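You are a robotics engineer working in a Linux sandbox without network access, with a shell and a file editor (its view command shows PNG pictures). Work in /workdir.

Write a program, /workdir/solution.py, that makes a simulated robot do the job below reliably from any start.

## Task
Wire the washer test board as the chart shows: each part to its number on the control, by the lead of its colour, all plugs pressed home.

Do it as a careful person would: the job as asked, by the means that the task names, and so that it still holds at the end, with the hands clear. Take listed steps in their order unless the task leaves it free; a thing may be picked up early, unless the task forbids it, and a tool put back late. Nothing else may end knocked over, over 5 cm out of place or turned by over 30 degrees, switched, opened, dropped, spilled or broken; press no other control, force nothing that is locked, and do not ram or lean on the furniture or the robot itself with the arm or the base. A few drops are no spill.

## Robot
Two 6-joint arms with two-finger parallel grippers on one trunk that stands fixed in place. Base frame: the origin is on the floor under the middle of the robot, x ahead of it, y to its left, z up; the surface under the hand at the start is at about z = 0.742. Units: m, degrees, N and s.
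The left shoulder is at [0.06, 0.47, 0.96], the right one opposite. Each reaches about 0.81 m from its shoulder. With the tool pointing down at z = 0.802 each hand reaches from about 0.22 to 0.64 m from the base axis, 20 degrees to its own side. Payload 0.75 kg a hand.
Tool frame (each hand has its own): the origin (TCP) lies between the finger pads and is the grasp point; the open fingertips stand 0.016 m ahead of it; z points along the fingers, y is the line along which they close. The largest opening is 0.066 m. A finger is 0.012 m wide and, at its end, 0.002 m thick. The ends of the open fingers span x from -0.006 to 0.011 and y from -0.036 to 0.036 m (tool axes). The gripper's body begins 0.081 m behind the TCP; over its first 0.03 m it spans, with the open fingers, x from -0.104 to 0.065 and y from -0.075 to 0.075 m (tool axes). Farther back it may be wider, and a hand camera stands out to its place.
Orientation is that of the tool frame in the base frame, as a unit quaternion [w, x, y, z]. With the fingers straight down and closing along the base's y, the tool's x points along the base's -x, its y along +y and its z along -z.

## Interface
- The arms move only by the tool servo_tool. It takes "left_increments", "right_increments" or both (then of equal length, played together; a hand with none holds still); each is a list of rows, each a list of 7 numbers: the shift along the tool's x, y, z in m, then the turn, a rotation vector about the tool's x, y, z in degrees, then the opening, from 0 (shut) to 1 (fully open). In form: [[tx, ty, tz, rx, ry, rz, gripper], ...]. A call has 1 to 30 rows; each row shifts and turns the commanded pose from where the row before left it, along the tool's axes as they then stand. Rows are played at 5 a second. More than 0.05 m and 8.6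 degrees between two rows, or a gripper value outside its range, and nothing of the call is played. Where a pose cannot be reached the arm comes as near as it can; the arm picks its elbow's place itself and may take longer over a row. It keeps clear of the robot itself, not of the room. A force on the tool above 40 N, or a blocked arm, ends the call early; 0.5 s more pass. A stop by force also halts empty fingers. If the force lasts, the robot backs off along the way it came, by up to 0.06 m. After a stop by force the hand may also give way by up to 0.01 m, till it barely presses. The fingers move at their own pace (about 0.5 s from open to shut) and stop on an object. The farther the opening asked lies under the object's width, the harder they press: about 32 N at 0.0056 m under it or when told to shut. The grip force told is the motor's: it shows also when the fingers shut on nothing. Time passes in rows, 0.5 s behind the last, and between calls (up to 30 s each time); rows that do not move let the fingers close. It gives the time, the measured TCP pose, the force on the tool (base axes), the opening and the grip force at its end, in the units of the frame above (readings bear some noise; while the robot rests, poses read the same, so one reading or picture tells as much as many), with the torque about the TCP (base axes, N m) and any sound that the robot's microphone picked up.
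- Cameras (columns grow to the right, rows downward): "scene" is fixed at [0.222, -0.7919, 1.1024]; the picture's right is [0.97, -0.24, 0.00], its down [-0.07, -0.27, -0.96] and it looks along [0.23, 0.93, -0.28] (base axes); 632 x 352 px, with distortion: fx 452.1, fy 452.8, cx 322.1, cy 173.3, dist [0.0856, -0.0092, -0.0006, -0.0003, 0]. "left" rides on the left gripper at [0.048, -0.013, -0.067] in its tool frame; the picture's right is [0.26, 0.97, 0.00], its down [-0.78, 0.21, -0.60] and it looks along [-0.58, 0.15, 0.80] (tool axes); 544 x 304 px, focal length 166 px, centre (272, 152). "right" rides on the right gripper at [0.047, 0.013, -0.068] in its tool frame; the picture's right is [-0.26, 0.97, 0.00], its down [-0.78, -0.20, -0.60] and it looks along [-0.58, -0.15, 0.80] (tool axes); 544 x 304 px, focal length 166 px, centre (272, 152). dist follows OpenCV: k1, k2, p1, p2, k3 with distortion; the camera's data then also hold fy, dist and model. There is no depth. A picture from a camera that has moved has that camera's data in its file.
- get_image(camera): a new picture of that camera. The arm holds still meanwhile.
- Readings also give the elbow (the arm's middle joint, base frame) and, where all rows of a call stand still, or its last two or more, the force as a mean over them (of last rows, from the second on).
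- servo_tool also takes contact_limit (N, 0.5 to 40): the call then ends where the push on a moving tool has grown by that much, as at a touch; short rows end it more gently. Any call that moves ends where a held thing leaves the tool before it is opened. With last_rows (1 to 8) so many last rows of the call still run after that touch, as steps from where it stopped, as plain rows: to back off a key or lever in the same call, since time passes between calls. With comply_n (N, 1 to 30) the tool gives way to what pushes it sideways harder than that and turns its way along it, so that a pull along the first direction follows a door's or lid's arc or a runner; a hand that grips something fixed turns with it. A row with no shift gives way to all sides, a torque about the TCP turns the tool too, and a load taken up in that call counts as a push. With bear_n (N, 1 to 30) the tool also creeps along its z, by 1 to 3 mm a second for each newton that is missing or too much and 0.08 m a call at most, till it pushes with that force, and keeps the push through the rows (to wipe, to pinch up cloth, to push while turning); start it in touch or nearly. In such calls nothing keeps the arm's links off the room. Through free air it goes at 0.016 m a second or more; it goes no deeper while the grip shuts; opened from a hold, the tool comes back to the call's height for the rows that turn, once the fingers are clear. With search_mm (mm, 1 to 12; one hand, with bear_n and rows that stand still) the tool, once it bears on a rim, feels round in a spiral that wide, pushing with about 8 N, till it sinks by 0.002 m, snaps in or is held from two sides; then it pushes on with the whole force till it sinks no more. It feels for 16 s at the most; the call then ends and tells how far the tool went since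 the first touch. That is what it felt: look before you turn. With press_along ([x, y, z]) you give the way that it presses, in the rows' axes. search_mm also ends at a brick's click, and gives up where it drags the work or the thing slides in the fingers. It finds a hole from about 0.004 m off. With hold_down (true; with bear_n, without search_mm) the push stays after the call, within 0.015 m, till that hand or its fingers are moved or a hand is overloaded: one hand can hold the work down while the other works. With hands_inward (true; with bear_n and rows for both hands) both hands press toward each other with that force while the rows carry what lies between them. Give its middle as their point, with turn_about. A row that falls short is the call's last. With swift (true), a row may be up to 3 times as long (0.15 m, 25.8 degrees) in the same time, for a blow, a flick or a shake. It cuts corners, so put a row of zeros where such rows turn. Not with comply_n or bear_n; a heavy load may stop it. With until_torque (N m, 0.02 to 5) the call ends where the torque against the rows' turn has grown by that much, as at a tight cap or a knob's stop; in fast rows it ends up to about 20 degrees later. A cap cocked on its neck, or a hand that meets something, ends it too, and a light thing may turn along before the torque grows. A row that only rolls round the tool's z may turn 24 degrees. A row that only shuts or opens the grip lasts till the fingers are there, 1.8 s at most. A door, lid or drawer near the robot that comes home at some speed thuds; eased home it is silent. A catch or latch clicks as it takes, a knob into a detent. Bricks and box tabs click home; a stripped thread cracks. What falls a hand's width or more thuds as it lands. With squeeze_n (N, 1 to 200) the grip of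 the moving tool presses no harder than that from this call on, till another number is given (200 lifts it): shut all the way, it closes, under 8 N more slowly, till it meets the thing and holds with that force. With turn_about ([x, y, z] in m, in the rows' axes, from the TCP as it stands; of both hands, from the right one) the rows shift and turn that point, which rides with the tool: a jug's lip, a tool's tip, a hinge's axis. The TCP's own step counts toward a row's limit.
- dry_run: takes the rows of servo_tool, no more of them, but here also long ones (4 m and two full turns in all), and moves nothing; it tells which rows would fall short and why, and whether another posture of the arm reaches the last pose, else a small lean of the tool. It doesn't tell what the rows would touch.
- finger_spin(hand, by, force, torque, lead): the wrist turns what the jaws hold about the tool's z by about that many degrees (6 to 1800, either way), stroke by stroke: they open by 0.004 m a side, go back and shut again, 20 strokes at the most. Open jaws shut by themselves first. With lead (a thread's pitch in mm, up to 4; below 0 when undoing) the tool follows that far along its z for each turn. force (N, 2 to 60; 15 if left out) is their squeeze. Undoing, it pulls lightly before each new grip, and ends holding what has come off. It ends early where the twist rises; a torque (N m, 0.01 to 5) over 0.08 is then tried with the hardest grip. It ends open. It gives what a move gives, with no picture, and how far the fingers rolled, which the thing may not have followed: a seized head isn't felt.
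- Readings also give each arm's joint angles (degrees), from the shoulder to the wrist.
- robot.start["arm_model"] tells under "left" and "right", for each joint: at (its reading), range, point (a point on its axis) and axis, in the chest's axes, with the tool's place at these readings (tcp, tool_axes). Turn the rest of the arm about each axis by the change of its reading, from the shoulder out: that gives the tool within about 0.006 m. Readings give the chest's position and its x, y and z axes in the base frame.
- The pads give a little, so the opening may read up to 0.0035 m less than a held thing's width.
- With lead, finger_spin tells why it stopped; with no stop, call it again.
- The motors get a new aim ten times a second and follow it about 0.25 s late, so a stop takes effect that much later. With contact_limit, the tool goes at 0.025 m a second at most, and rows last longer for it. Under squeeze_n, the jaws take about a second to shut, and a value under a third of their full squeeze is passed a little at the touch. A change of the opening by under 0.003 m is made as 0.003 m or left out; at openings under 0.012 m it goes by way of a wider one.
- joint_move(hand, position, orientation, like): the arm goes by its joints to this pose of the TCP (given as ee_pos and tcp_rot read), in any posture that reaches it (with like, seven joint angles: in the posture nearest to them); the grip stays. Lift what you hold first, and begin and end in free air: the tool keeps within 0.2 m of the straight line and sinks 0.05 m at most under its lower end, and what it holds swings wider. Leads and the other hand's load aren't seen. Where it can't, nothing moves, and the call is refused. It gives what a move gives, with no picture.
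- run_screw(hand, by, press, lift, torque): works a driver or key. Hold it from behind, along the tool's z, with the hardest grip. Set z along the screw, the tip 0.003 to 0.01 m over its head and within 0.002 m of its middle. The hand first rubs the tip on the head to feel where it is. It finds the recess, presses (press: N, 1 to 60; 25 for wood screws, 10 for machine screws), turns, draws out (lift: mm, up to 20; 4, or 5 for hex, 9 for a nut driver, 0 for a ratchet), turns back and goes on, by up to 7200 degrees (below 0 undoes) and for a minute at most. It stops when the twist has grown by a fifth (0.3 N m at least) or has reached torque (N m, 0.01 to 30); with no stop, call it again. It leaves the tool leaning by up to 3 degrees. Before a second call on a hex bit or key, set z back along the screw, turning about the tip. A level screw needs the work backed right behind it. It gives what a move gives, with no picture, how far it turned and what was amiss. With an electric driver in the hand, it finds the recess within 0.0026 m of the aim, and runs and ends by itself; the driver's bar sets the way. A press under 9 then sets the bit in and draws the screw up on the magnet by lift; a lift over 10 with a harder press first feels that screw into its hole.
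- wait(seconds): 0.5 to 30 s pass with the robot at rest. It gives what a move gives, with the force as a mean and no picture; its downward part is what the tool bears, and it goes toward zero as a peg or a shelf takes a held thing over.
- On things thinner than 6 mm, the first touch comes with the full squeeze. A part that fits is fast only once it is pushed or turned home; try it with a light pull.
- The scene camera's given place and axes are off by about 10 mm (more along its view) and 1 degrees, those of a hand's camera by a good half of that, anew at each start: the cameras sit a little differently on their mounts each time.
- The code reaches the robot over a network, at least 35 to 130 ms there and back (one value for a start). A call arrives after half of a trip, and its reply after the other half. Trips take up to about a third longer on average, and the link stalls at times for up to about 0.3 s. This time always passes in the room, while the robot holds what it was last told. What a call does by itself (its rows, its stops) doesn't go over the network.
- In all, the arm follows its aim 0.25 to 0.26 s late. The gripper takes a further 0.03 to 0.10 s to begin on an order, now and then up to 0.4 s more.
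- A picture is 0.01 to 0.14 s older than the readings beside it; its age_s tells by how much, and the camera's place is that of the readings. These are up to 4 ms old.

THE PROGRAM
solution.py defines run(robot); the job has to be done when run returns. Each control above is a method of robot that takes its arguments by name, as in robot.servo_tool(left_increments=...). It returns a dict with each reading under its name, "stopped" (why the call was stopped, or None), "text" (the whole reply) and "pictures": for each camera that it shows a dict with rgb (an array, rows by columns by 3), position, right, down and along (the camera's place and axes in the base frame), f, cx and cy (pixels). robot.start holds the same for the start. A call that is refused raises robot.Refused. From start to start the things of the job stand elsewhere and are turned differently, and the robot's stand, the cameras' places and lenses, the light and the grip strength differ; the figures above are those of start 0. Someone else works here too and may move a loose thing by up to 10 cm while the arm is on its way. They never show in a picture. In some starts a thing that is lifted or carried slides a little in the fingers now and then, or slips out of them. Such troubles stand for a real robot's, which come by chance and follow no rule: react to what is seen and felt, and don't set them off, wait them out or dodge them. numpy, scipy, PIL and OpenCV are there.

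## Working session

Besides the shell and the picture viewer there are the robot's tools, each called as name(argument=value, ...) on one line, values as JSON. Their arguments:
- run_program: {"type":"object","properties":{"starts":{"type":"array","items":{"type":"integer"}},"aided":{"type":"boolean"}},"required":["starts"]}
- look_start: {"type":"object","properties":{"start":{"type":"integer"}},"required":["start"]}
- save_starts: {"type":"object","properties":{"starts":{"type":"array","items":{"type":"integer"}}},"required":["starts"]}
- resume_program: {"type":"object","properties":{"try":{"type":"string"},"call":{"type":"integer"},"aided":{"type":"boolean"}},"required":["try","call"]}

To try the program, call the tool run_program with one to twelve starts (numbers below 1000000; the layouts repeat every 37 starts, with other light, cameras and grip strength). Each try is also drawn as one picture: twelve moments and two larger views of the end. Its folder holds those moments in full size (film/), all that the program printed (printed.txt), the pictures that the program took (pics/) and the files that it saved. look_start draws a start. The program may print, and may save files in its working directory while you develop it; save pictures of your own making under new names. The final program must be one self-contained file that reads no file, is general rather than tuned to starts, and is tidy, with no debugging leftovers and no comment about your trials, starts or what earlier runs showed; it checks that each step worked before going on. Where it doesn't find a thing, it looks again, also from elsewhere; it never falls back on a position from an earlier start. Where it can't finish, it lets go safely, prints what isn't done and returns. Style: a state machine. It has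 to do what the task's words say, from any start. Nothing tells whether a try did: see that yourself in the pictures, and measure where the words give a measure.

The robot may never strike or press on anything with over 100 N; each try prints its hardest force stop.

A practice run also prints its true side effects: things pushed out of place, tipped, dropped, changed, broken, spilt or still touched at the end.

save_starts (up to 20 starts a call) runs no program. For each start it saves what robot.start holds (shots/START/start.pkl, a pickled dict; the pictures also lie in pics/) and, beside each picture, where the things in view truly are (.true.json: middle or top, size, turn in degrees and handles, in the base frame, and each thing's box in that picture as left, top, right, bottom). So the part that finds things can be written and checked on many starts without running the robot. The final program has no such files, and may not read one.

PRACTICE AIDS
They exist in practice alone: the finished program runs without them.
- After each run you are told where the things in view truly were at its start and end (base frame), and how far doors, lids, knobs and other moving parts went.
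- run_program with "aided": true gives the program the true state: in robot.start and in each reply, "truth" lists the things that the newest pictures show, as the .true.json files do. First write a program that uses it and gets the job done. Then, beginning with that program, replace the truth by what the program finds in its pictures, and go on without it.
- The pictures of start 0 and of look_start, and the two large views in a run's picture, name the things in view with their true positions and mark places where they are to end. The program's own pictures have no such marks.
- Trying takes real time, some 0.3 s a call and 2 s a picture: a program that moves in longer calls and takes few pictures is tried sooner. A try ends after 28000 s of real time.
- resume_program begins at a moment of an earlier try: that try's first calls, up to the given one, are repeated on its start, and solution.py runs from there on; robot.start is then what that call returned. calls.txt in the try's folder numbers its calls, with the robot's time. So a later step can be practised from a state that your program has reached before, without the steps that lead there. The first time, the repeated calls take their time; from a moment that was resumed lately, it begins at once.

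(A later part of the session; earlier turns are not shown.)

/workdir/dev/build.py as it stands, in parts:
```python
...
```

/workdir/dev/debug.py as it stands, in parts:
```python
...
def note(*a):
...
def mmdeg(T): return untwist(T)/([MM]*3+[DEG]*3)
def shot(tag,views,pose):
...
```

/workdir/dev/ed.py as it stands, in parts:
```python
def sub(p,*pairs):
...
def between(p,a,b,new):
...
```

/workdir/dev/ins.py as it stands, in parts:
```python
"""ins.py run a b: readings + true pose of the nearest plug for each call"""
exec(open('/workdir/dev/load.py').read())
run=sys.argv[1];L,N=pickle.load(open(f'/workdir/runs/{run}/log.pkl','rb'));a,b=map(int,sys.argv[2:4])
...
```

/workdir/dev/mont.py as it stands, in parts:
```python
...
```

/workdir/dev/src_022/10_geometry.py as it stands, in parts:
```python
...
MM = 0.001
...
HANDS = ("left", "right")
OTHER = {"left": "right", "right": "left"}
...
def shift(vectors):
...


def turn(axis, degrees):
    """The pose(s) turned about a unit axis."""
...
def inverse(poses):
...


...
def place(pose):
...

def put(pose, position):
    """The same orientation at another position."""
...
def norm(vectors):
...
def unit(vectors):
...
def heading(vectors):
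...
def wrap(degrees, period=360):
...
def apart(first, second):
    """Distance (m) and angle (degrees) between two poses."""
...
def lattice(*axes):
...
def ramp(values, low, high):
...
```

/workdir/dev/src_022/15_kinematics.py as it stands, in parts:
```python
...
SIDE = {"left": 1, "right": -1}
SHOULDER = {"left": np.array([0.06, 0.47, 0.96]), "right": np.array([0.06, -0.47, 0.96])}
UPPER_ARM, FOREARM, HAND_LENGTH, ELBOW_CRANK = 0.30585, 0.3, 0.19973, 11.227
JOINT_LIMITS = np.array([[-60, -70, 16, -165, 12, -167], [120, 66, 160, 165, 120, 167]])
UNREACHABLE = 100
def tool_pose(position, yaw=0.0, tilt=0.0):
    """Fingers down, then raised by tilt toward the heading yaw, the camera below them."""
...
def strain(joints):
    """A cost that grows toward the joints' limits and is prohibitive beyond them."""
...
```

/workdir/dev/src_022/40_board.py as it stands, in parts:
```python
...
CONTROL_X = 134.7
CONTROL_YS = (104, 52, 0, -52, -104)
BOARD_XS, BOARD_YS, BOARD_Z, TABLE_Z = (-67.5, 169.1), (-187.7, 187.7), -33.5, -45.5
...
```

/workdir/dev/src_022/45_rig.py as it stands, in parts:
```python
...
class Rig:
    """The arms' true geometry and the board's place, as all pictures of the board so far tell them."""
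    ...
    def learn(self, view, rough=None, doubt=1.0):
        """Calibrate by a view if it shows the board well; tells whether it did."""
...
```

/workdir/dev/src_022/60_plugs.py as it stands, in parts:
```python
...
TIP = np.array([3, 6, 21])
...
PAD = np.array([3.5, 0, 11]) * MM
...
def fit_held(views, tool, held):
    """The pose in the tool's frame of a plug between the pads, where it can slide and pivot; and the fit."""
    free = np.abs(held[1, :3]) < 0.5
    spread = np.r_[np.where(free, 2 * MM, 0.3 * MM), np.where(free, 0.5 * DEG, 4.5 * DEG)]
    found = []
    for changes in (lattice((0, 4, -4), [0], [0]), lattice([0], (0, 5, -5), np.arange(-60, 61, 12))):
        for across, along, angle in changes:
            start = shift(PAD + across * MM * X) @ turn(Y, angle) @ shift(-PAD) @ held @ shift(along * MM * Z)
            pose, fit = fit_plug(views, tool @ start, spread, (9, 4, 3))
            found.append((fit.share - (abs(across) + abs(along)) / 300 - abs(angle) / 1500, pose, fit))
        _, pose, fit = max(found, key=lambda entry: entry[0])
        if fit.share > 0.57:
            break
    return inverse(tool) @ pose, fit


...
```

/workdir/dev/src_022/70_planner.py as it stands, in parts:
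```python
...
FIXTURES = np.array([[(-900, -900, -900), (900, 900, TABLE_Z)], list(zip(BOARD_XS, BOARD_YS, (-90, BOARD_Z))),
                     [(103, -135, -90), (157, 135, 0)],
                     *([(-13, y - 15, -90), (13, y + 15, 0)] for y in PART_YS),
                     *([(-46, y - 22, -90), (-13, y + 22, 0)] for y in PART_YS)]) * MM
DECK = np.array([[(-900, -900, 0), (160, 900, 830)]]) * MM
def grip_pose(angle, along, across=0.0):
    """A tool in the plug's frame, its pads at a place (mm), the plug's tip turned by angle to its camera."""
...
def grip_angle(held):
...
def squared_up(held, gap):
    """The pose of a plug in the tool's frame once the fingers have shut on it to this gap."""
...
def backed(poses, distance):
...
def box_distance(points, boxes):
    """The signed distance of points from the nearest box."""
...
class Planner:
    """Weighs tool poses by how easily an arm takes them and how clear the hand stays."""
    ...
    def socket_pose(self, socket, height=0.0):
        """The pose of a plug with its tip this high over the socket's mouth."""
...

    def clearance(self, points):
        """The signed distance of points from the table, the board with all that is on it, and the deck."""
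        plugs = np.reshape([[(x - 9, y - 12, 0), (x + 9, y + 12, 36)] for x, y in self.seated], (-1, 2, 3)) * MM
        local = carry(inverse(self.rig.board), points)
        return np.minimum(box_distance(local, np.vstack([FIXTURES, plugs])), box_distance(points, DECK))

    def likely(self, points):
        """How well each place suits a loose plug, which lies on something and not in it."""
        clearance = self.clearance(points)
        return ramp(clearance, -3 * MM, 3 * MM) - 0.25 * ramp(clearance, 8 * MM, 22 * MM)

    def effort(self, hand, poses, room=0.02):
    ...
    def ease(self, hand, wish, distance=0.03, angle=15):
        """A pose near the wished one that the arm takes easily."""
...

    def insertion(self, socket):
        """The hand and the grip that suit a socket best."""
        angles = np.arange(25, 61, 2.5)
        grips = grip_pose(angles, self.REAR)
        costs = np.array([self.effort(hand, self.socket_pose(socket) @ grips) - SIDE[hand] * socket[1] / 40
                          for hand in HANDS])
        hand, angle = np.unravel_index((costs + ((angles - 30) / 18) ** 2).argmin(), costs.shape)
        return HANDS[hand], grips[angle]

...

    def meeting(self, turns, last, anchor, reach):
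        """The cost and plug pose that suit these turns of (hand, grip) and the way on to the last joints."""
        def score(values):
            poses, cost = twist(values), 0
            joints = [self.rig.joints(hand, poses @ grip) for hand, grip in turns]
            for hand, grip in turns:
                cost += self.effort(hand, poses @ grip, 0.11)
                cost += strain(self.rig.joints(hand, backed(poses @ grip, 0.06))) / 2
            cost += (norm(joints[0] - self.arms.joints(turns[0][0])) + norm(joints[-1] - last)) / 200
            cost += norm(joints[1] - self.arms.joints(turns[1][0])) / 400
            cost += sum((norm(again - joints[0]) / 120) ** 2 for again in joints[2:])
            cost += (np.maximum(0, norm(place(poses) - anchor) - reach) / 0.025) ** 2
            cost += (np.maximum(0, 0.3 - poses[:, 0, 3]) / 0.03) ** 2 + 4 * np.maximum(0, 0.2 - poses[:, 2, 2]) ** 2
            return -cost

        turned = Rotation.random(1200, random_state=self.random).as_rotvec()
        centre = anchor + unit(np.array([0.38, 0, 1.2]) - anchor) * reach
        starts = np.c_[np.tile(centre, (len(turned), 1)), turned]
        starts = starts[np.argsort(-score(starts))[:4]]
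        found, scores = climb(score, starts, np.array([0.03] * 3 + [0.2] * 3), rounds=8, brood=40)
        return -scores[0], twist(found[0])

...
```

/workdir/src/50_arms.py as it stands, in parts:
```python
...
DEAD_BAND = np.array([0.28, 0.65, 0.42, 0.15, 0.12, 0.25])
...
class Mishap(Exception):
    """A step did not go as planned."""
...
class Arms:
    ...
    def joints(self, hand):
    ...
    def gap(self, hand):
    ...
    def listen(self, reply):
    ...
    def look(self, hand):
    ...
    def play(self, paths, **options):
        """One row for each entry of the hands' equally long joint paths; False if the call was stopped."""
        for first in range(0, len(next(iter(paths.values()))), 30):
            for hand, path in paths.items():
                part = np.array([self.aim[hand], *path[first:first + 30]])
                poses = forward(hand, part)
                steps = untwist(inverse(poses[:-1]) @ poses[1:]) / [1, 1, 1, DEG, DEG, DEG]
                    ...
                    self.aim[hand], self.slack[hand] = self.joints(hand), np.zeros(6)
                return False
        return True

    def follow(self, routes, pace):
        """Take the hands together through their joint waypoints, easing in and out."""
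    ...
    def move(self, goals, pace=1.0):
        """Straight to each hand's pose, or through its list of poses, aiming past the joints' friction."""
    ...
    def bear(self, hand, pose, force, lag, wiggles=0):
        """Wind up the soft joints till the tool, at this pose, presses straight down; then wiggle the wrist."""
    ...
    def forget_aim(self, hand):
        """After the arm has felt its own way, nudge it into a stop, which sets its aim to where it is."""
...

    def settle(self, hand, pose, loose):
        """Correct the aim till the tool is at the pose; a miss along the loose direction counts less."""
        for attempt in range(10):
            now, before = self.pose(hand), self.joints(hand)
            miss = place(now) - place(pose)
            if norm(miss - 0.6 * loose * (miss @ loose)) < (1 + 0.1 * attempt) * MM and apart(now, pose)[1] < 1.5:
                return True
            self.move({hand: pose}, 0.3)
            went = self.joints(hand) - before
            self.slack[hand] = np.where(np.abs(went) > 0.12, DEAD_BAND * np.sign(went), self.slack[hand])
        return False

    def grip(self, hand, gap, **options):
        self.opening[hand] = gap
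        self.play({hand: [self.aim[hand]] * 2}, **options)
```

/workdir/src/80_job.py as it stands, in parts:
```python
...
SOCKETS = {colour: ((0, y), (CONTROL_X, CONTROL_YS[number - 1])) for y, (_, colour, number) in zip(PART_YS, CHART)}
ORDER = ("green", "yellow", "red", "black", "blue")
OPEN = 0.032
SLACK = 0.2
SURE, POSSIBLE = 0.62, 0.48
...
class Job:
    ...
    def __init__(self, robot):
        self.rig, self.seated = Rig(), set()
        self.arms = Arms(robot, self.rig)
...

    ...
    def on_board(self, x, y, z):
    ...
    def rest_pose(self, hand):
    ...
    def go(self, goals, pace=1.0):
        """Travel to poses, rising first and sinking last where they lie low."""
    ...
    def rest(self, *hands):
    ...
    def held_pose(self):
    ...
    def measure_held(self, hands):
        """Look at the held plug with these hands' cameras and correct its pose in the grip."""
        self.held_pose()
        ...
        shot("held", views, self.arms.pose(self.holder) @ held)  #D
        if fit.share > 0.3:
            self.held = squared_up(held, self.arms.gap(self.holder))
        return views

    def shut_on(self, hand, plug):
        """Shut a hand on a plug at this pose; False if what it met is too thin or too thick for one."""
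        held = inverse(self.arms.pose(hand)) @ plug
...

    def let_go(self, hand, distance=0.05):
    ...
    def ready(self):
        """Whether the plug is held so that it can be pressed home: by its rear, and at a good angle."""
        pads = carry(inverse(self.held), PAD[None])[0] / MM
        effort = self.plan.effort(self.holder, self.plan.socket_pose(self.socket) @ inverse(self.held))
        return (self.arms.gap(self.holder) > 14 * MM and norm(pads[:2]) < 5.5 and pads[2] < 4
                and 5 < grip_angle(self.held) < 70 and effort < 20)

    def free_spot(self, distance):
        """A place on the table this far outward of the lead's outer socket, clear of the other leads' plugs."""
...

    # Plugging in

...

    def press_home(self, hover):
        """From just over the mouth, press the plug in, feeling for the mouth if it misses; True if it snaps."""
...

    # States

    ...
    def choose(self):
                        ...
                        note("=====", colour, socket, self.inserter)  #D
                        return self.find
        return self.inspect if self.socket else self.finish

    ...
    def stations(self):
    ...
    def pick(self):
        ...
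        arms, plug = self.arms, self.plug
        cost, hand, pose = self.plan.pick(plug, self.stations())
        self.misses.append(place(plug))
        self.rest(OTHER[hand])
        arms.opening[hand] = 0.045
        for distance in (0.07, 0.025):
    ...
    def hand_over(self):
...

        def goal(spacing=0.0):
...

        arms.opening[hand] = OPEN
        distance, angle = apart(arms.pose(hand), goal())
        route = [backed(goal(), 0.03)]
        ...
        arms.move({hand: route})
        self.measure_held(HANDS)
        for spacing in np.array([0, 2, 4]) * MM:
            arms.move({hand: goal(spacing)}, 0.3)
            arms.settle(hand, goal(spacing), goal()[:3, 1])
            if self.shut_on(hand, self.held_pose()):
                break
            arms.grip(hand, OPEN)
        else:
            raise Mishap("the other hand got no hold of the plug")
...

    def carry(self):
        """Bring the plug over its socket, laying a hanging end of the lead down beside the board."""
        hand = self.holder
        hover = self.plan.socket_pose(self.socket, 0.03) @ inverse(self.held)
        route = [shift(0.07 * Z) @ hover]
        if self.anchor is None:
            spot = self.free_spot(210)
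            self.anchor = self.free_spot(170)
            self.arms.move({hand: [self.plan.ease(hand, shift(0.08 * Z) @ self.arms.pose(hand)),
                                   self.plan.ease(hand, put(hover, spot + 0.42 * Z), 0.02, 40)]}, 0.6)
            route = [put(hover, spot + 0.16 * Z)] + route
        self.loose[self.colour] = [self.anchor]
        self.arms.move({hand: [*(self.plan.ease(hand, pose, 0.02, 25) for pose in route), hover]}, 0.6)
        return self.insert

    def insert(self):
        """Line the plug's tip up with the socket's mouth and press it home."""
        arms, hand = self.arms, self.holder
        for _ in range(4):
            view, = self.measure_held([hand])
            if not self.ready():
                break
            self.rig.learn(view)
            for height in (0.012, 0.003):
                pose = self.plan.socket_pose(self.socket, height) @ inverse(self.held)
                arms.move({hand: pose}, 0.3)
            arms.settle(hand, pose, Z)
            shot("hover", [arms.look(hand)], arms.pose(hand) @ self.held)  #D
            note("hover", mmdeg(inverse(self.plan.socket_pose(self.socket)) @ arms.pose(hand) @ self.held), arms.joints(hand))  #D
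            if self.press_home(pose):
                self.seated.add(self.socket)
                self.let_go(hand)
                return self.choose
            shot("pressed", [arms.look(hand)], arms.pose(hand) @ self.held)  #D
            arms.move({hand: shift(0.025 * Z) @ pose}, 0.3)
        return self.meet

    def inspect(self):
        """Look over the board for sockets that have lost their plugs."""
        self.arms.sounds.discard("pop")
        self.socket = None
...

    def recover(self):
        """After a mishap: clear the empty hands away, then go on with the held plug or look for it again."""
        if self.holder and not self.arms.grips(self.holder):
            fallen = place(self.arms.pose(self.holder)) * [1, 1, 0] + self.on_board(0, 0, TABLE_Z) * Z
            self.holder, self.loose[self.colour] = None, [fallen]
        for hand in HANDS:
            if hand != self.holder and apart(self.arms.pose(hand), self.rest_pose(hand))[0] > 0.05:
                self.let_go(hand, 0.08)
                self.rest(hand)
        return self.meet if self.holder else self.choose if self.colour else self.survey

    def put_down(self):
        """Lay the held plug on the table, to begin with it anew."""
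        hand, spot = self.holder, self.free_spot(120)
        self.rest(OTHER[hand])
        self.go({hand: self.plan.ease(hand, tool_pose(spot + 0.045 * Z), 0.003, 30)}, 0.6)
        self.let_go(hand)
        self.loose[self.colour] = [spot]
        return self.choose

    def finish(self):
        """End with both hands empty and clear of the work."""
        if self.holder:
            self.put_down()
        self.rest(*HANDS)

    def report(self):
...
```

```bash
cd /workdir && cat dev/load.py dev/presses.py; python3 dev/presses.py 022_start0 022_start1 022_start2 022_start6 022_start8 022_start21 2>&1 | cut -c1-150 | head -90; python3 - <<'E'
import pickle
b=pickle.load(open('/workdir/dev/boards.pkl','rb'));print(type(b),list(b.items())[:1] if isinstance(b,dict) else b[:1])
E
```

```text
"""dev helper: exec all src files into this namespace, plus drawing helpers"""
import glob,pickle,sys,time,json,os
sys.path.insert(0,'/workdir/dev')
for _f in sorted(glob.glob('/workdir/src/*.py')):
    exec(compile(open(_f).read(),_f,'exec'))
from mont import mont
np.set_printoptions(suppress=True,linewidth=220,precision=3)
def read_pose(d,h):
    q=d[h+'_tcp_rot'];T=shift(d[h+'_ee_pos']);T[:3,:3]=Rotation.from_quat([q[1],q[2],q[3],q[0]]).as_matrix();return T
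def canvas(v,s=2,gamma=.7):
    im=((np.clip(v.rgb,0,255)/255)**gamma*255).astype(np.uint8)[...,::-1]
    return cv2.resize(im,None,fx=s,fy=s,interpolation=cv2.INTER_CUBIC)
def dots(im,px,s=2,col=(0,255,0),r=1):
    for p in px:
        if abs(p).max()<3000: cv2.circle(im,(int(round(((p[0]+.5)*s-.5)*4)),int(round(((p[1]+.5)*s-.5)*4))),int(r*4),col,-1,cv2.LINE_AA,2)
    return im
def draw(im,v,outline,T,s=2,col=(0,255,0),r=.7):
    P=outline.rows[:,:3];px=v.project(carry(T,P))
    ok=(sample(v.clear,px)>.99)&~outline.hidden(P,place(inverse(T)))
    return dots(im,px[ok],s,col,r)
def label(im,t,y=14): cv2.putText(im,t,(3,y),0,.5,(0,0,0),3);cv2.putText(im,t,(3,y),0,.5,(0,255,255),1);return im
def load_log(run):
    L,N=pickle.load(open(f'{run}/log.pkl','rb'))
    for n,k,o in L:
        for p in (o.get('pictures') or {}).values(): p['rgb']=cv2.imdecode(p['rgb'],1)
    return L,N
def log_pics(L):
    """(call index, hand, picture, last reading, truth)"""
    last=None
    for i,(n,k,o) in enumerate(L):
        if 'left_ee_pos' in o: last=o
        for c,p in (o.get('pictures') or {}).items():
            if c!='scene': yield i,c,p,last,o.get('truth')
def log_view(c,p,last):
    a=Arms.__new__(Arms);a.reply=last
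    return View(p,c,a.joints(c),a.gap(c))
def dataset(s):
    """calibrated views and true plugs of a collector run"""
    if s in (0,3,4,6,21,35):
        L,N=load_log(f'runs/018_start{s}');rig=Rig();rig.mount,rig.errors,rig.sightings,rig.board=N[0]
    else:
        L,N=load_log(f'runs/017_start{s}');rig=Rig();rig.mount,_,obs=pickle.load(open('dev/calib1.pkl','rb'))[s]
        for x in obs: rig.sightings[x[1]].append((x[2],x[3],np.linalg.cholesky(np.linalg.inv(np.linalg.inv(x[4])*4+np.diag([.4*MM]*3+[.1*DEG]*3)**2)).T))
        x=obs[1];rig.board=forward(x[1],x[2])@rig.mount[x[1]]@x[3];rig.adjust()
    V=[];T={}
    for i,c,p,last,tr in log_pics(L):
        v=log_view(c,p,last);v.mask_fingers(rig.mount[c]);v.pose=rig.tool(c,v.joints)@rig.mount[c];v.i=i;V.append(v)
        for t in tr or []:
            if 'plug' in t['name']: T[t['name'].split()[0],tuple(np.round(t['centre'],2))]=shift(t['centre'])@turn(Z,t['yaw']+90)@turn(Y,90)@shift(-.0005*Z)
    return rig,V,[(k[0],P) for k,P in T.items()]
SETS=(0,3,4,6,21,35,2,8,18,1)
import sys,glob,re,numpy as np
vec=lambda l:[np.array(x.split(),float) for x in re.findall(r'\[([^\]]*)\]',l)]
for d in sorted(sum((glob.glob('/workdir/runs/'+g) for g in sys.argv[1:]),[])):
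    o='';print(d[14:],end='')
    for l in open(d+'/trace.txt'):
        w=l.split();k=w[2];t=float(w[1][1:])
        if k=='=====': name=w[3][:3]+('P' if '(0,' in l else 'C')+w[-1][0]
        if k=='held': held=l.split('moved')[0].split()[-1];share=l.split('[')[0].split()[-2]
        if k=='hover': print(f'\n{w[0]} {name} a{float(held):.0f} s{float(share)*100:.0f}',end='')
        if k=='pressed':
            v=vec(l)[0]
            print(' %.1f'%v[2]+('!' if 'True' in l else '')+('(%.0f,%.0f)'%tuple(v[:2]) if w[3]=='9' else '')+('S%.0f'%(t-t0) if 'search' in l else ''),end='')
        if k in('pressed','hover'): t0=t
    print()
022_start0
95 grePr a30 s66 -0.1 2.4(0,0) 6.4!
150 greCr a40 s73 1.4 3.7(0,1) 5.6 6.7 6.6 6.8
356 greCr a37 s71 -3.1 -0.2(4,7) 1.2(3,5)S18 1.2
372 greCr a49 s68 0.3 3.0(0,0) 4.3 4.8 9.0!
423 yelPl a26 s58 -0.3 -0.2(-1,-1) 5.0(0,1)S17 5.0 5.1 5.4 7.4
440 yelPl a18 s59 0.9 2.6(0,1) 3.8 7.5!
493 yelCl a27 s61 1.3 3.0(-0,1) 6.3 9.2!
538 redPl a27 s60 1.8 3.6(-1,0) 4.7 9.4!
586 redCl a24 s63 1.6 3.8(-1,0) 6.3 9.3!
631 blaPr a30 s67 0.1 0.2(1,2) 4.5(0,-0)S19 4.7 4.6 5.7 5.9
681 blaPr a24 s71 1.2 3.4(1,0) 4.9 7.9!
722 blaCl a30 s54 1.3 5.1(0,0) 9.6!
770 bluCl a38 s56 0.8 3.8(1,-0) 4.6 6.6 6.8 8.0
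022_start1
93 grePr a33 s68 1.2 3.9(-0,0) 5.3 5.6 9.4!
145 greCr a46 s74 1.6 4.0(0,0) 5.9 9.4!
207 yelPl a28 s64 2.0 4.0(0,0) 8.3!
262 yelCl a33 s71 0.9 1.8(1,0) 5.6(0,-0)S19 5.9 6.1 6.3 10.7!
315 redPl a27 s66 0.9 3.3(-0,-0) 4.9 8.3!
374 redCl a26 s57 0.3 2.4(-1,0) 3.2 3.7 6.7!
418 blaPr a27 s66 1.9 3.4(-0,0) 5.4 9.1!
918 bluPl a31 s67 0.4 4.0(0,0) 7.4 9.2!
022_start2
91 grePr a28 s60 2.0 3.3(-1,0) 5.2 8.9!
140 greCr a26 s65 1.3 4.1(0,0) 8.3 9.8!
188 yelPl a29 s62 2.2 4.0(-0,-0) 8.6!
250 yelCl a37 s62 1.4 3.2(-1,0) 4.8 9.1!
295 redPl a25 s58 2.2 4.3(-0,0) 6.9 9.5!
344 redCl a30 s61 1.6 3.3(-1,0) 4.7 5.0 7.1 7.2
367 redCl a15 s48 2.4 4.6(1,-1) 6.4 15.5 15.5 15.5
633 blaPr a35 s69 1.7 3.4(0,0) 7.0 9.3!
686 blaCr a27 s66 1.8 4.0(1,0) 8.0!
735 bluCr a18 s65 1.8 2.5(1,1) 5.1 5.5 6.6 8.0
801 bluCr a25 s64 1.5 3.3(0,0) 5.2 8.2!
851 bluPr a28 s64 1.0 2.3(-1,1) 4.5(-1,1)S18 8.9!
022_start21
92 grePr a28 s63 0.7 2.0(-1,0) 4.8(-1,-0)S19 5.2 7.6 9.6!
151 greCr a26 s66 2.7 5.0(-0,1) 8.0 10.9!
225 yelPl a27 s70 0.9 1.6(-0,-0) 7.5!(-1,-0)S12
293 yelCl a54 s78 0.8 3.7(0,-1) 5.6 8.7!
352 redPl a32 s72 0.9 3.2(-1,-0) 4.6 8.5!
402 redCl a41 s73 2.2 3.5(0,0) 5.5 7.9!
447 blaPr a27 s59 0.3 0.5(0,1) 8.0!(-0,-0)S14
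514 blaCr a45 s66 1.1 3.4(0,0) 4.5 7.0 9.9!
559 bluCr a29 s63 2.6 4.6(0,0) 7.7 10.2!
627 bluPr a29 s64 1.8 4.5(-1,0) 7.2 9.8!
022_start6
88 grePr a32 s60 0.8 3.2(-1,0) 4.8 6.0 8.8!
140 greCr a30 s67 2.3 4.6(0,0) 6.2 9.3!
197 yelPl a24 s74 0.5 1.9(1,0) 4.8(-3,-1)S19 4.9 5.2 9.0!
252 yelCl a47 s76 0.1 2.4(-1,0) 4.0 4.1 4.2 4.2
291 yelCl a48 s77 0.4 0.5(-0,-1) 5.7(-4,-0)S19 5.6 5.5 5.5 5.9
309 yelCl a47 s64 -0.1 0.0(-0,-1) 4.9(-0,-0)S15 5.2 5.1 5.3 5.5
327 yelCl a44 s66 1.1 3.1(-1,0) 4.4 4.5 4.5 4.9
407 yelCl a50 s77 1.3 1.6(1,-0) 6.0(-2,0)S19 6.1 6.2 6.4 6.6
424 yelCl a41 s62 0.3 0.3(0,-1) 5.5(2,0)S19 5.1 5.3 5.5 6.0
478 redPl a30 s67 1.9 4.4(-1,0) 7.5 9.4!
536 redCl a35 s67 1.5 3.5(-0,0) 5.0 9.1!
582 blaPr a29 s62 1.7 4.5(-1,0) 8.2!
632 blaCr a50 s64 2.6 3.9(0,-0) 5.9 9.2!
682 bluCr a38 s55 0.7 3.3(-0,-1) 5.0 5.6 9.0!
736 bluPr a32 s60 1.0 2.0(-1,-0) 8.7!(-1,-0)S18
907 yelCl a45 s75 0.9 2.5(-0,0) 3.2 4.5 4.9 5.1
924 yelCl a40 s59 0.5 2.4(-0,0) 2.7 2.7 3.5 4.0
963 yelCl a49 s75 1.2 3.3(1,-0) 4.7 7.5 9.4!
022_start8
90 grePr a28 s70 0.4 0.6(1,-1) 5.7(0,-1)S18 5.8 9.5!
147 greCr a31 s67 1.9 3.9(0,-1) 5.9 7.8 8.0 9.3
166 greCr a24 s52 -4.7 -4.6(0,1) 1.2(-0,-0)S18 1.6
180 greCr a14 s52 -2.0 -1.5(0,1) 4.8(4,-2)S18 5.1 6.0 9.0 22.0
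240 greCr a30 s68 2.3 3.5(1,-1) 5.7 10.0!
293 yelPl a23 s73 0.6 0.8(-0,-1) 4.8(-1,-0)S18 5.0 5.2 8.1 9.5!
367 yelCl a31 s70 1.6 3.0(0,-0) 4.9 6.3 10.3!
410 redPl a26 s72 1.8 3.9(-1,-0) 6.8 9.9!
462 redCl a28 s70 1.0 2.1(0,0) 6.2(1,0)S19 6.3 8.4 10.4!
507 blaPr a25 s63 2.0 3.5(0,-0) 5.3 9.4!
553 blaCl a41 s66 1.4 3.9(-0,0) 5.8 9.5!
593 bluCr a32 s66 1.5 4.3(-0,-1) 6.2 10.2!
638 bluPl a27 s70 1.7 3.9(0,0) 5.7 8.4!
<class 'dict'> [(0, array([[ 0.99776195, -0.06686617,  0.        ,  0.38833238],
       [ 0.06686617,  0.99776195,  0.        ,  0.06745412],
       [ 0.        ,  0.        ,  1.        ,  0.79028481],
       [ 0.        ,  0.        ,  0.        ,  1.        ]]))]
```

```bash
cd /workdir && cat > /tmp/t.py <<'E'
exec(open('/workdir/dev/load.py').read())
B=pickle.load(open('dev/boards.pkl','rb'))
rig=Rig();pl=Planner(type('A',(),{'rig':rig})(),set())
for s,b in B.items():
    rig.board=b;o=''
    for y in CONTROL_YS:
        so=(CONTROL_X,y);P=pl.socket_pose(so);ang=np.arange(25,71,2.5);G=grip_pose(ang,-4)
        J=np.array([rig.joints(h,P@G) for h in HANDS]);c=J[...,1]+100*(J[...,2]<16)
        h,a=np.unravel_index(c.argmin(),c.shape)
        if c.min()>56:
            d=unit((place(P)-SHOULDER[HANDS[h]])*[1,1,0]);ax=np.cross(d,Z)
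            r=[rig.joints(HANDS[h],put(turn(ax,l)@P,place(P))@G[a])[1] for l in (2,4)]
            o+=f' y{y} {HANDS[h][0]} a{ang[a]:.0f} {J[h,a][1:3].round()} other{c[1-h].min():.0f} lean{np.round(r)}'
    if o: print(s,place(b),o)
E
python3 /tmp/t.py
```

```text
1 [0.459 0.039 0.788]  y0 l a52 [61. 50.] other175 lean[60. 60.] y-52 r a62 [66. 47.] other82 lean[65. 65.] y-104 r a58 [57. 62.] other175 lean[57. 57.]
3 [0.389 0.054 0.77 ]  y-52 l a50 [59. 57.] other60 lean[58. 58.]
6 [ 0.452 -0.036  0.776]  y52 l a58 [65. 48.] other78 lean[64. 64.] y0 r a52 [61. 52.] other176 lean[61. 60.]
8 [0.427 0.001 0.804]  y0 l a58 [61. 50.] other61 lean[60. 60.]
9 [ 0.406 -0.021  0.775]  y0 r a50 [57. 60.] other67 lean[56. 56.]
12 [ 0.444 -0.026  0.797]  y52 l a55 [59. 54.] other71 lean[58. 58.] y0 r a58 [59. 56.] other75 lean[58. 58.]
16 [0.428 0.001 0.793]  y0 r a58 [62. 50.] other63 lean[62. 61.]
17 [ 0.413 -0.065  0.778]  y52 r a50 [61. 51.] other65 lean[60. 60.]
18 [ 0.432 -0.02   0.769]  y52 l a48 [59. 55.] other72 lean[58. 58.] y0 r a55 [61. 56.] other74 lean[60. 60.]
20 [0.454 0.034 0.786]  y0 l a55 [60. 53.] other175 lean[60. 60.] y-52 r a58 [64. 48.] other75 lean[63. 63.]
21 [ 0.445 -0.034  0.791]  y52 l a60 [62. 53.] other78 lean[61. 61.] y0 r a52 [59. 53.] other75 lean[59. 58.]
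22 [0.441 0.092 0.79 ]  y-52 l a52 [58. 56.] other81 lean[57. 57.] y-104 r a60 [63. 50.] other72 lean[63. 62.]
27 [ 0.444 -0.086  0.793]  y104 l a60 [62. 51.] other78 lean[62. 62.] y52 r a52 [60. 52.] other77 lean[59. 58.]
29 [0.39  0.003 0.78 ]  y0 r a55 [58. 60.] other59 lean[58. 57.]
33 [0.434 0.053 0.791]  y-52 r a60 [64. 48.] other65 lean[64. 63.]
35 [0.436 0.    0.777]  y0 l a58 [66. 46.] other66 lean[65. 65.]
36 [0.384 0.111 0.769]  y-104 l a48 [58. 57.] other61 lean[58. 57.]
```

```bash
cd /workdir && cat > /tmp/e.py <<'E'
exec(open('/workdir/dev/ed.py').read())
sub('15_kinematics.py',("[120, 66, 160","[120, 67.5, 160"))
between('50_arms.py','    def settle(','    def grip(','''    def settle(self, hand, pose, loose):
        """Correct the aim till the tool is at the pose, or blocked; a miss along the loose direction counts less."""
        corrections = np.zeros(3)
        for attempt in range(10):
            now, before = self.pose(hand), self.joints(hand)
            miss = place(now) - place(pose)
            corrections += miss
            if norm(miss - 0.6 * loose * (miss @ loose)) < (1 + 0.1 * attempt) * MM and apart(now, pose)[1] < 1.5:
                break
            if attempt > 1 and norm(corrections) > 18 * MM:
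                note("blocked", miss / MM)  #D
                return False
            self.move({hand: pose}, 0.3)
            went = self.joints(hand) - before
            self.slack[hand] = np.where(np.abs(went) > 0.12, DEAD_BAND * np.sign(went), self.slack[hand])
        return True

''')
sub('50_arms.py',('''    def grip(self, hand, gap, **options):
        self.opening[hand] = gap
        self.play({hand: [self.aim[hand]] * 2}, **options)
''','''    def grip(self, hand, gap):
        self.opening[hand] = gap
        self.play({hand: [self.aim[hand]] * 2})

    def wait(self, seconds):
        self.reply = self.listen(self.robot.wait(seconds=seconds))
'''))
sub('60_plugs.py',("    for changes in (lattice((0, 4, -4), [0], [0]), lattice([0], (0, 5, -5), np.arange(-60, 61, 12))):",
"""    for changes in (lattice((0, 4, -4), [0], [0]), lattice([0], (0, 5, -5), np.arange(-60, 61, 12)),
                    lattice([0], (0, 8, -8), wrap(np.arange(72, 290, 12)))):"""),
("        if fit.share > 0.57:","        if fit.share > (0.57 if len(found) < 4 else 0.47):"))
between('70_planner.py','    def clearance(','    def likely(','''    def boxes(self):
        plugs = [[(x - 9, y - 12, 0), (x + 9, y + 12, 36)] for x, y in self.seated]
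        return np.vstack([FIXTURES, np.reshape(plugs, (-1, 2, 3)) * MM])

    def clearance(self, points):
        """The signed distance of points from the table, the board with all that is on it, and the deck."""
        local = carry(inverse(self.rig.board), points)
        return np.minimum(box_distance(local, self.boxes()), box_distance(points, DECK))

    def buried(self, points):
        """How far points lie below the top of what is at or right beside them."""
        local, boxes = carry(inverse(self.rig.board), points)[..., None, :], self.boxes()
        beside = np.maximum(boxes[:, 0] - local, local - boxes[:, 1])[..., :2].max(-1)
        return ((boxes[:, 1, 2] - local[..., 2]) * ramp(beside, 2 * MM, 0)).max(-1)

''')
between('70_planner.py','    def insertion(','    def meeting(','''    def pressing(self, hand, socket, grips):
        """The cost of pressing a plug home by each grip; the shoulder needs room to bear down."""
        poses = self.socket_pose(socket) @ grips
        return self.effort(hand, poses) + (np.maximum(0, self.rig.joints(hand, poses)[..., 1] - 57) / 4) ** 2

    def insertion(self, socket):
        """The hand and the grip that suit a socket best."""
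        angles = np.arange(25, 63, 2.5)
        grips = grip_pose(angles, self.REAR)
        costs = np.array([self.pressing(hand, socket, grips) - SIDE[hand] * socket[1] / 40 for hand in HANDS])
        hand, angle = np.unravel_index((costs + ((angles - 30) / 18) ** 2).argmin(), costs.shape)
        return HANDS[hand], grips[angle]

    def regrip(self, hand, socket):
        """Some good grip on a plug that stands in its socket; across its corners where that helps the arm."""
        angles, yaws = lattice(np.arange(10, 61, 5), (0, 30, -30)).T
        grips = turn(Z, yaws) @ grip_pose(angles, self.REAR)
        costs = self.pressing(hand, socket, grips) + ((angles - 20) / 25) ** 2 + np.abs(yaws) / 15
        return grips[(costs + self.random.rand(len(costs))).argmin()]

    def pick(self, plug, stations, near=None, whim=0):
        """The cost, hand and tool pose for taking up a lying plug, each hand at its station along it."""
        upright = max((plug @ turn(Z, roll) for roll in range(0, 360, 90)), key=lambda pose: pose[2, 0])
        on_edge = abs(plug[2, 1]) > abs(plug[2, 0])
        upright = shift(np.clip(7.5 * MM - self.clearance(place(plug)[None])[0], -MM, 3 * MM) * Z) @ upright
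        angle, lean, flip, rise = lattice(np.arange(37.5, 143, 7.5), np.arange(-40, 41, 5), (0, 180), (0, 3, 6)).T
        fingertips = lattice((-6, 11), (-12.5, 12.5) if on_edge else (-15.5, 15.5), [16]) * MM
        options = []
        for hand, station in stations.items():
            pads = upright @ shift(station * MM * Z) @ turn(Z, lean) @ turn(Y, -angle)
            poses = shift(np.outer(rise + 0.12 * np.abs(lean), MM * Z)) @ pads @ turn(Z, flip) @ shift(-PAD)
            costs = (self.effort(hand, poses) + strain(self.rig.joints(hand, backed(poses, 0.04))) / 4
                     + (lean / 15) ** 2 + 20 * np.maximum(0, 0.8 + poses[:, 2, 2]) + (rise / (2 + 2 * on_edge)) ** 2
                     + 12 * ramp(self.buried(carry(poses, fingertips)).max(-1), 2 * MM, 11 * MM))
            if station == self.FRONT:
                costs += ((angle - 110) / 20) ** 2 + UNREACHABLE * (angle < 90) + 3 * on_edge * (angle < 120)
            else:
                costs += ((angle - 80) / 30) ** 2 + flip / 150
            costs += whim * self.random.rand(len(costs)) if near is None else (apart(poses, near)[1] / 20) ** 2
            options.append((costs.min() + 2 * whim * self.random.rand(), hand, poses[costs.argmin()]))
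        return min(options, key=lambda option: option[0])

''')
sub('80_job.py',
("OPEN = 0.032\n","OPEN, WIDE_OPEN = 0.032, 0.044\n"),
("self.rig, self.seated = Rig(), set()","self.rig, self.seated, self.stuck = Rig(), set(), set()"),
('''        """Look at the held plug with these hands' cameras and correct its pose in the grip."""''',
 '''        """Look at the held plug with these hands' cameras and correct its pose in the grip; gives the views."""'''),
('''        if fit.share > 0.3:
            self.held = squared_up(held, self.arms.gap(self.holder))
''','''        if fit.share > 0.33:
            self.held = squared_up(held, self.arms.gap(self.holder))
        elif len(hands) > 1:
            raise Mishap("the plug is not to be seen between the fingers")
'''),
('''    def shut_on(self, hand, plug):
        """Shut a hand on a plug at this pose; False if what it met is too thin or too thick for one."""''',
'''    def shut_on(self, hand, plug, any_side=True):
        """Shut a hand on a plug at this pose; False if what it met is too thin or too thick for that."""'''),
('''            return False
        self.holder, self.held = hand''','''            return False
        if not any_side and (self.arms.gap(hand) > 14 * MM) != (abs(held[1, 1]) > abs(held[1, 0])):
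            return False
        self.holder, self.held = hand'''),
('''        effort = self.plan.effort(self.holder, self.plan.socket_pose(self.socket) @ inverse(self.held))
''','''        grips = np.array([inverse(self.held), self.plan.insertion(self.socket)[1]])
        cost, least = self.plan.pressing(self.holder, self.socket, grips)
'''),
("and 5 < grip_angle(self.held) < 70 and effort < 20)","and 5 < grip_angle(self.held) < 72 and cost < least + 15 + 50 * (self.passes - 1))"),
('''                        return self.find
''','''                        return self.regrip if socket in self.stuck else self.find
'''),
('''        cost, hand, pose = self.plan.pick(plug, self.stations())
''','''        failures = sum(norm(place(plug) - miss) < 0.03 for miss in self.misses)
        cost, hand, pose = self.plan.pick(plug, self.stations(), whim=4 * failures)
'''),
("arms.opening[hand] = 0.045","arms.opening[hand] = WIDE_OPEN"),
('''        arms.opening[hand] = OPEN
        distance, angle''','''        arms.opening[hand] = WIDE_OPEN
        distance, angle'''),
('''        self.measure_held(HANDS)
        for spacing in np.array([0, 2, 4]) * MM:
            arms.move({hand: goal(spacing)}, 0.3)
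            arms.settle(hand, goal(spacing), goal()[:3, 1])
            if self.shut_on(hand, self.held_pose()):
                break
            arms.grip(hand, OPEN)
''','''        for attempt, spacing in enumerate(np.array([0, 2, 4, 0]) * MM):
            self.measure_held(HANDS)
            pose = goal(spacing)
            arms.move({hand: pose}, 0.3)
            if arms.settle(hand, pose, pose[:3, 1]) and apart(pose, goal(spacing))[0] < 5 * MM:
                if self.shut_on(hand, self.held_pose(), any_side=attempt == 3):
                    break
            arms.grip(hand, WIDE_OPEN)
            arms.move({hand: backed(goal(), 0.03)}, 0.5)
'''),
)
between('80_job.py','    def free_spot(','    # Plugging in','''    def free_spot(self, hand, spots):
        """Of these places the one that suits the lead's loose end: near its socket, in reach and clear of others."""
        others = np.reshape([plug for colour in SOCKETS if colour != self.colour for plug in self.loose[colour]], (-1, 3))
        room = norm(spots[:, None] - others).min(1, initial=0.1)
        away = norm(spots - self.on_board(*min(SOCKETS[self.colour], key=rank), 0))
        stretch = np.maximum(0, norm(spots - SHOULDER[hand]) - 0.5)
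        return spots[(room - 0.3 * away - 2 * np.maximum(0, away - 0.26) - 4 * stretch ** 2).argmax()]

    def verge(self, distance):
        """Places on the table on the side of the lead's outer socket, about this far outward of it."""
        y = min(SOCKETS[self.colour], key=rank)[1]
        spots = lattice(range(0, 101, 20), [np.sign(y) * max(240, abs(y) + distance)], [TABLE_Z])
        return carry(self.rig.board, spots * MM)

''')
between('80_job.py','    def press_home(','    # States','''    def feel_in(self, hover, lag):
        """From just over the mouth, set the plug's tip in, feeling for the mouth if it misses; gives the tool's pose."""
        arms, hand, pose = self.arms, self.holder, shift(-6 * MM * Z) @ hover
        for force, wiggles in ((2, 0), (9, 0), (9, 5)):
            if self.depth() < 3 * MM:
                arms.bear(hand, pose, force, lag, wiggles)
                note("pressed", force, "snap" in arms.sounds, mmdeg(inverse(self.plan.socket_pose(self.socket)) @ self.held_pose()), np.array(arms.reply[hand + "_contact_force"]))  #D
        if self.depth() > 2.3 * MM:
            return pose
        arms.bear(hand, pose, 0, lag)
        arms.play({hand: [arms.aim[hand]] * 4}, bear_n=9, search_mm=4, press_along=(-pose[2, :3]).tolist())
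        note("pressed", 9, "search", "snap" in arms.sounds, mmdeg(inverse(self.plan.socket_pose(self.socket)) @ self.held_pose()), np.array(arms.reply[hand + "_contact_force"]))  #D
        arms.forget_aim(hand)
        return shift(place((self.held_pose() - pose @ self.held) @ shift(TIP * Z * MM))) @ pose

    def press_home(self, pose, lag):
        """Press harder and harder, as long as the tip is in the mouth; let go and give True once the plug snaps."""
        arms, hand = self.arms, self.holder
        for force, depth in ((13, 0.8), (19, 1.8), (24, 2.5), (29, 2.5)):
            if "snap" in arms.sounds or self.depth() < depth * MM:
                break
            pose = shift((arms.pose(hand)[2, 3] - pose[2, 3] - 2 * MM) * Z) @ pose
            arms.bear(hand, pose, force, lag, 5)
            note("pressed", force, "snap" in arms.sounds, mmdeg(inverse(self.plan.socket_pose(self.socket)) @ self.held_pose()), np.array(arms.reply[hand + "_contact_force"]))  #D
        arms.bear(hand, shift((arms.pose(hand)[2, 3] - pose[2, 3]) * Z) @ pose, -4, lag)
        if "snap" in arms.sounds:
            self.seated.add(self.socket)
            self.stuck.discard(self.socket)
            self.let_go(hand)
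        return self.socket in self.seated

''')
between('80_job.py','    def carry(','    def inspect(','''    def carry(self):
        """Bring the plug over its socket, laying a hanging end of the lead down beside the board."""
        arms, hand = self.arms, self.holder
        hover = self.plan.socket_pose(self.socket, 0.03) @ inverse(self.held)
        route = [shift(0.07 * Z) @ hover]
        if self.anchor is None:
            spot = self.free_spot(hand, self.verge(225))
            self.anchor = spot + 0.04 * unit(place(hover) - spot) * [1, 1, 0]
            arms.move({hand: [self.plan.ease(hand, shift(0.08 * Z) @ arms.pose(hand)),
                              self.plan.ease(hand, put(hover, spot + 0.4 * Z), 0.02, 40)]}, 0.6)
            arms.wait(8)
            route = [put(hover, spot + 0.15 * Z)] + route
        self.loose[self.colour] = [self.anchor]
        arms.move({hand: [*(self.plan.ease(hand, pose, 0.02, 25) for pose in route), hover]}, 0.6)
        return self.insert

    def insert(self):
        """Line the plug's tip up with the socket's mouth and press it home."""
        arms, hand = self.arms, self.holder
        for _ in range(4):
            view, = self.measure_held([hand])
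            if not self.ready():
                break
            self.rig.learn(view)
            for height in (0.012, 0.003):
                pose = self.plan.socket_pose(self.socket, height) @ inverse(self.held)
                arms.move({hand: pose}, 0.3)
            arms.settle(hand, pose, Z)
            note("hover", mmdeg(inverse(self.plan.socket_pose(self.socket)) @ arms.pose(hand) @ self.held), arms.joints(hand))  #D
            lag = arms.lag(hand)
            arms.sounds.discard("snap")
            self.stuck.add(self.socket)
            if self.press_home(self.feel_in(pose, lag), lag):
                return self.choose
            self.measure_held([hand])
            note("depth", self.depth() / MM)  #D
            if self.depth() > 3 * MM:
                return self.regrip
            arms.move({hand: shift(0.025 * Z) @ pose}, 0.3)
            self.stuck.discard(self.socket)
        return self.meet

    def regrip(self):
        """Let a plug that sticks part way in stand by itself, take it anew and press again."""
        arms, hand, plug = self.arms, self.inserter, self.plan.socket_pose(self.socket, -4.5 * MM)
        self.rest(OTHER[hand])
        for _ in range(3):
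            pose, self.holder = plug @ self.plan.regrip(hand, self.socket), None
            arms.grip(hand, OPEN)
            shot("loose", [arms.look(hand)], plug)  #D
            if apart(arms.pose(hand), pose)[0] > 0.03:
                self.go({hand: backed(pose, 0.05)})
            arms.move({hand: pose}, 0.4)
            arms.settle(hand, pose, Z)
            lag = arms.lag(hand)
            arms.sounds.discard("snap")
            arms.grip(hand, 0)
            note("regrip", arms.gap(hand) / MM, mmdeg(inverse(plug) @ pose)[3:], arms.joints(hand))  #D
            if not 14 * MM < arms.gap(hand) < 22.5 * MM:
                self.stuck.discard(self.socket)
                self.loose[self.colour] = [place(plug)]
                self.let_go(hand)
                break
            self.holder, self.held = hand, inverse(arms.pose(hand)) @ plug
            if self.press_home(pose, lag):
                break
        else:
            self.let_go(hand)
        return self.choose

''')
between('80_job.py','    def recover(','    def finish(','''    def recover(self):
        """After a mishap: clear the empty hands away, then go on with the held plug or look for it again."""
        if self.holder and (self.socket in self.stuck or not self.arms.grips(self.holder)):
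            fallen = place(self.arms.pose(self.holder)) * [1, 1, 0] + self.on_board(0, 0, TABLE_Z) * Z
            self.holder, self.loose[self.colour] = None, [fallen]
        for hand in HANDS:
            if hand != self.holder and apart(self.arms.pose(hand), self.rest_pose(hand))[0] > 0.05:
                self.let_go(hand, 0.08)
                self.rest(hand)
        return self.meet if self.holder else self.choose if self.colour else self.survey

    def put_down(self):
        """Lay the held plug beside the board or on its bare middle, to begin with it anew."""
        middle = carry(self.rig.board, lattice([58], range(-150, 151, 50), [BOARD_Z]) * MM)
        hand = self.holder
        spot = self.free_spot(hand, self.verge(130))
        if norm(spot - SHOULDER[hand]) > 0.7:
            spot = self.free_spot(hand, middle)
        self.rest(OTHER[hand])
        wish = tool_pose(spot + 0.05 * Z, heading(spot - SHOULDER[hand]), 20)
        self.go({hand: self.plan.ease(hand, wish, 0.003, 30)}, 0.6)
        self.let_go(hand)
        self.loose[self.colour] = [spot]
        return self.choose

''')
E
python3 /tmp/e.py && grep -n "hover\|=====" runs/022_start0/trace.txt | head -5; python3 dev/build.py --debug --resume runs/022_start0 149 --set 'Job.choose=Job.meet=lambda s:None;Job.report=lambda s:None'
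```

```text
10:47 t61 ===== green (0, -72) right
23:95 t156 hover [-0.1 -0.2 -4.5 -0.2 0.1 0.1] [62 44 72 -31 52 76]
27:101 t163 ===== green (134.7, -104) right
40:150 t233 hover [0.2 0.6 -2.2 -0.2 -0.0 0.1] [52 54 57 -39 47 70]
60:167 t271 ===== green (134.7, -104) right
resume state insert log index 144
1535 lines
```

resume_program(try="022_start0", call=144, aided=true)

```text
start 0: the program ran to its end; ended at 245 s after 10 calls; force stops 0; side effects: none; picture: runs/025_start0/film.png
truly, at the start (base frame, m): yellow lead middle [0.561, 0.438, 0.744]; yellow plug middle [0.516, 0.343, 0.748], turned 168.0 degrees; yellow plug middle [0.563, 0.333, 0.748], turned 168.0 degrees; red lead middle [0.433, -0.283, 0.744]; red plug middle [0.358, -0.209, 0.748], turned 32.0 degrees; red plug middle [0.398, -0.184, 0.748], turned 32.0 degrees; blue lead middle [0.28, 0.435, 0.744]; blue plug middle [0.279, 0.329, 0.748], turned -167.0 degrees; blue plug middle [0.326, 0.34, 0.748], turned -167.0 degrees; green lead middle [0.638, -0.256, 0.744]; green plug middle [0.548, -0.2, 0.748], turned 45.0 degrees; green plug middle [0.582, -0.166, 0.748], turned 45.0 degrees; black lead middle [0.385, 0.461, 0.744]; black plug middle [0.363, 0.357, 0.748], turned -179.0 degrees; black plug middle [0.411, 0.358, 0.748], turned -179.0 degrees
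truly, at the end (base frame, m): yellow lead middle [0.561, 0.438, 0.744]; yellow plug middle [0.516, 0.343, 0.748], turned 168.0 degrees; yellow plug middle [0.563, 0.333, 0.748], turned 168.0 degrees; red lead middle [0.433, -0.283, 0.744]; red plug middle [0.358, -0.209, 0.748], turned 32.0 degrees; red plug middle [0.398, -0.184, 0.748], turned 32.0 degrees; blue lead middle [0.28, 0.435, 0.744]; blue plug middle [0.279, 0.329, 0.748], turned -167.0 degrees; blue plug middle [0.326, 0.34, 0.748], turned -167.0 degrees; green lead middle [0.497, -0.003, 0.823]; green plug middle [0.399, 0.0, 0.799], turned 96.0 degrees; green plug middle [0.535, -0.02, 0.799], turned 94.0 degrees; black lead middle [0.385, 0.461, 0.744]; black plug middle [0.363, 0.357, 0.748], turned -179.0 degrees; black plug middle [0.411, 0.358, 0.748], turned -179.0 degrees; wiring chart middle [0.737, 0.121, 0.874], turned -78.0 degrees
real 31 s, cpu 0 s, pics 1
```

```bash
cd /workdir && cat runs/025_start0/trace.txt; python3 dev/build.py --debug --resume runs/022_start0 149 --set 'WIGGLE=0.0001;Job.choose=Job.meet=lambda s:None;Job.report=lambda s:None'
```

```text
1 t230 held right 0.73 79.3 [4.9 15.2] 40 moved [-0.2 0.2] 2.65
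3 t232 hover [-0.7 -0.4 -3.0 0.2 -0.2 -0.1] [52 54 57 -39 47 70]
4 t233 pressed 2 False [-0.2 0.8 1.5 -0.1 -0.2 0.3] [-5.9 -8.3 6.0]
5 t234 pressed 9 False [-0.2 0.5 3.1 -0.0 -0.0 0.5] [-3.8 -3.6 9.9]
6 t237 pressed 13 False [-0.5 0.6 5.0 0.4 -0.0 0.4] [-5.3 -5.0 16.9]
7 t240 pressed 19 True [-0.4 0.4 9.0 0.3 0.0 0.2] [4.2 5.6 17.3]
resume state insert log index 144
1535 lines
```

resume_program(try="022_start0", call=144, aided=true)

```text
start 0: the program ran to its end; ended at 244 s after 12 calls; force stops 0; side effects: none; picture: runs/026_start0/film.png
truly, at the start (base frame, m): yellow lead middle [0.561, 0.438, 0.744]; yellow plug middle [0.516, 0.343, 0.748], turned 168.0 degrees; yellow plug middle [0.563, 0.333, 0.748], turned 168.0 degrees; red lead middle [0.433, -0.283, 0.744]; red plug middle [0.358, -0.209, 0.748], turned 32.0 degrees; red plug middle [0.398, -0.184, 0.748], turned 32.0 degrees; blue lead middle [0.28, 0.435, 0.744]; blue plug middle [0.279, 0.329, 0.748], turned -167.0 degrees; blue plug middle [0.326, 0.34, 0.748], turned -167.0 degrees; green lead middle [0.638, -0.256, 0.744]; green plug middle [0.548, -0.2, 0.748], turned 45.0 degrees; green plug middle [0.582, -0.166, 0.748], turned 45.0 degrees; black lead middle [0.385, 0.461, 0.744]; black plug middle [0.363, 0.357, 0.748], turned -179.0 degrees; black plug middle [0.411, 0.358, 0.748], turned -179.0 degrees
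truly, at the end (base frame, m): yellow lead middle [0.561, 0.438, 0.744]; yellow plug middle [0.516, 0.343, 0.748], turned 168.0 degrees; red lead middle [0.433, -0.283, 0.744]; red plug middle [0.358, -0.209, 0.748], turned 32.0 degrees; red plug middle [0.398, -0.184, 0.748], turned 32.0 degrees; blue lead middle [0.28, 0.435, 0.744]; blue plug middle [0.279, 0.329, 0.748], turned -167.0 degrees; blue plug middle [0.326, 0.34, 0.748], turned -167.0 degrees; green lead middle [0.499, -0.005, 0.823]; green plug middle [0.399, 0.0, 0.799], turned 96.0 degrees; green plug middle [0.537, -0.02, 0.801], turned 95.0 degrees; black lead middle [0.385, 0.461, 0.744]; black plug middle [0.363, 0.357, 0.748], turned -179.0 degrees; black plug middle [0.411, 0.358, 0.748], turned -179.0 degrees; wiring chart middle [0.737, 0.121, 0.874], turned -78.0 degrees
real 29 s, cpu 0 s, pics 1
```

```bash
cd /workdir && cat runs/026_start0/trace.txt
```

```text
1 t230 held right 0.729 79.2 [5.0 15.0] 39.7 moved [-0.1 -0.0] 2.42
3 t232 hover [-0.7 -0.6 -3.1 0.1 -0.0 -0.0] [51 54 57 -38 48 69]
4 t233 pressed 2 False [-1.2 0.2 -0.0 0.4 -0.4 0.1] [-3.0 -2.1 10.3]
5 t234 pressed 9 False [-1.1 0.4 3.1 0.3 -0.3 0.3] [-3.6 -3.1 9.4]
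6 t235 pressed 13 False [-1.2 0.5 4.7 0.4 -0.4 -0.0] [3.4 3.9 14.5]
7 t237 pressed 19 False [-1.1 0.5 7.0 0.4 -0.2 0.2] [0.1 0.8 18.4]
8 t238 pressed 24 False [-1.1 0.5 7.1 0.5 -0.4 0.4] [-0.3 0.2 24]
9 t239 pressed 29 True [-1.0 0.2 7.4 0.5 -0.5 0.5] [4.4 6.1 26]
```

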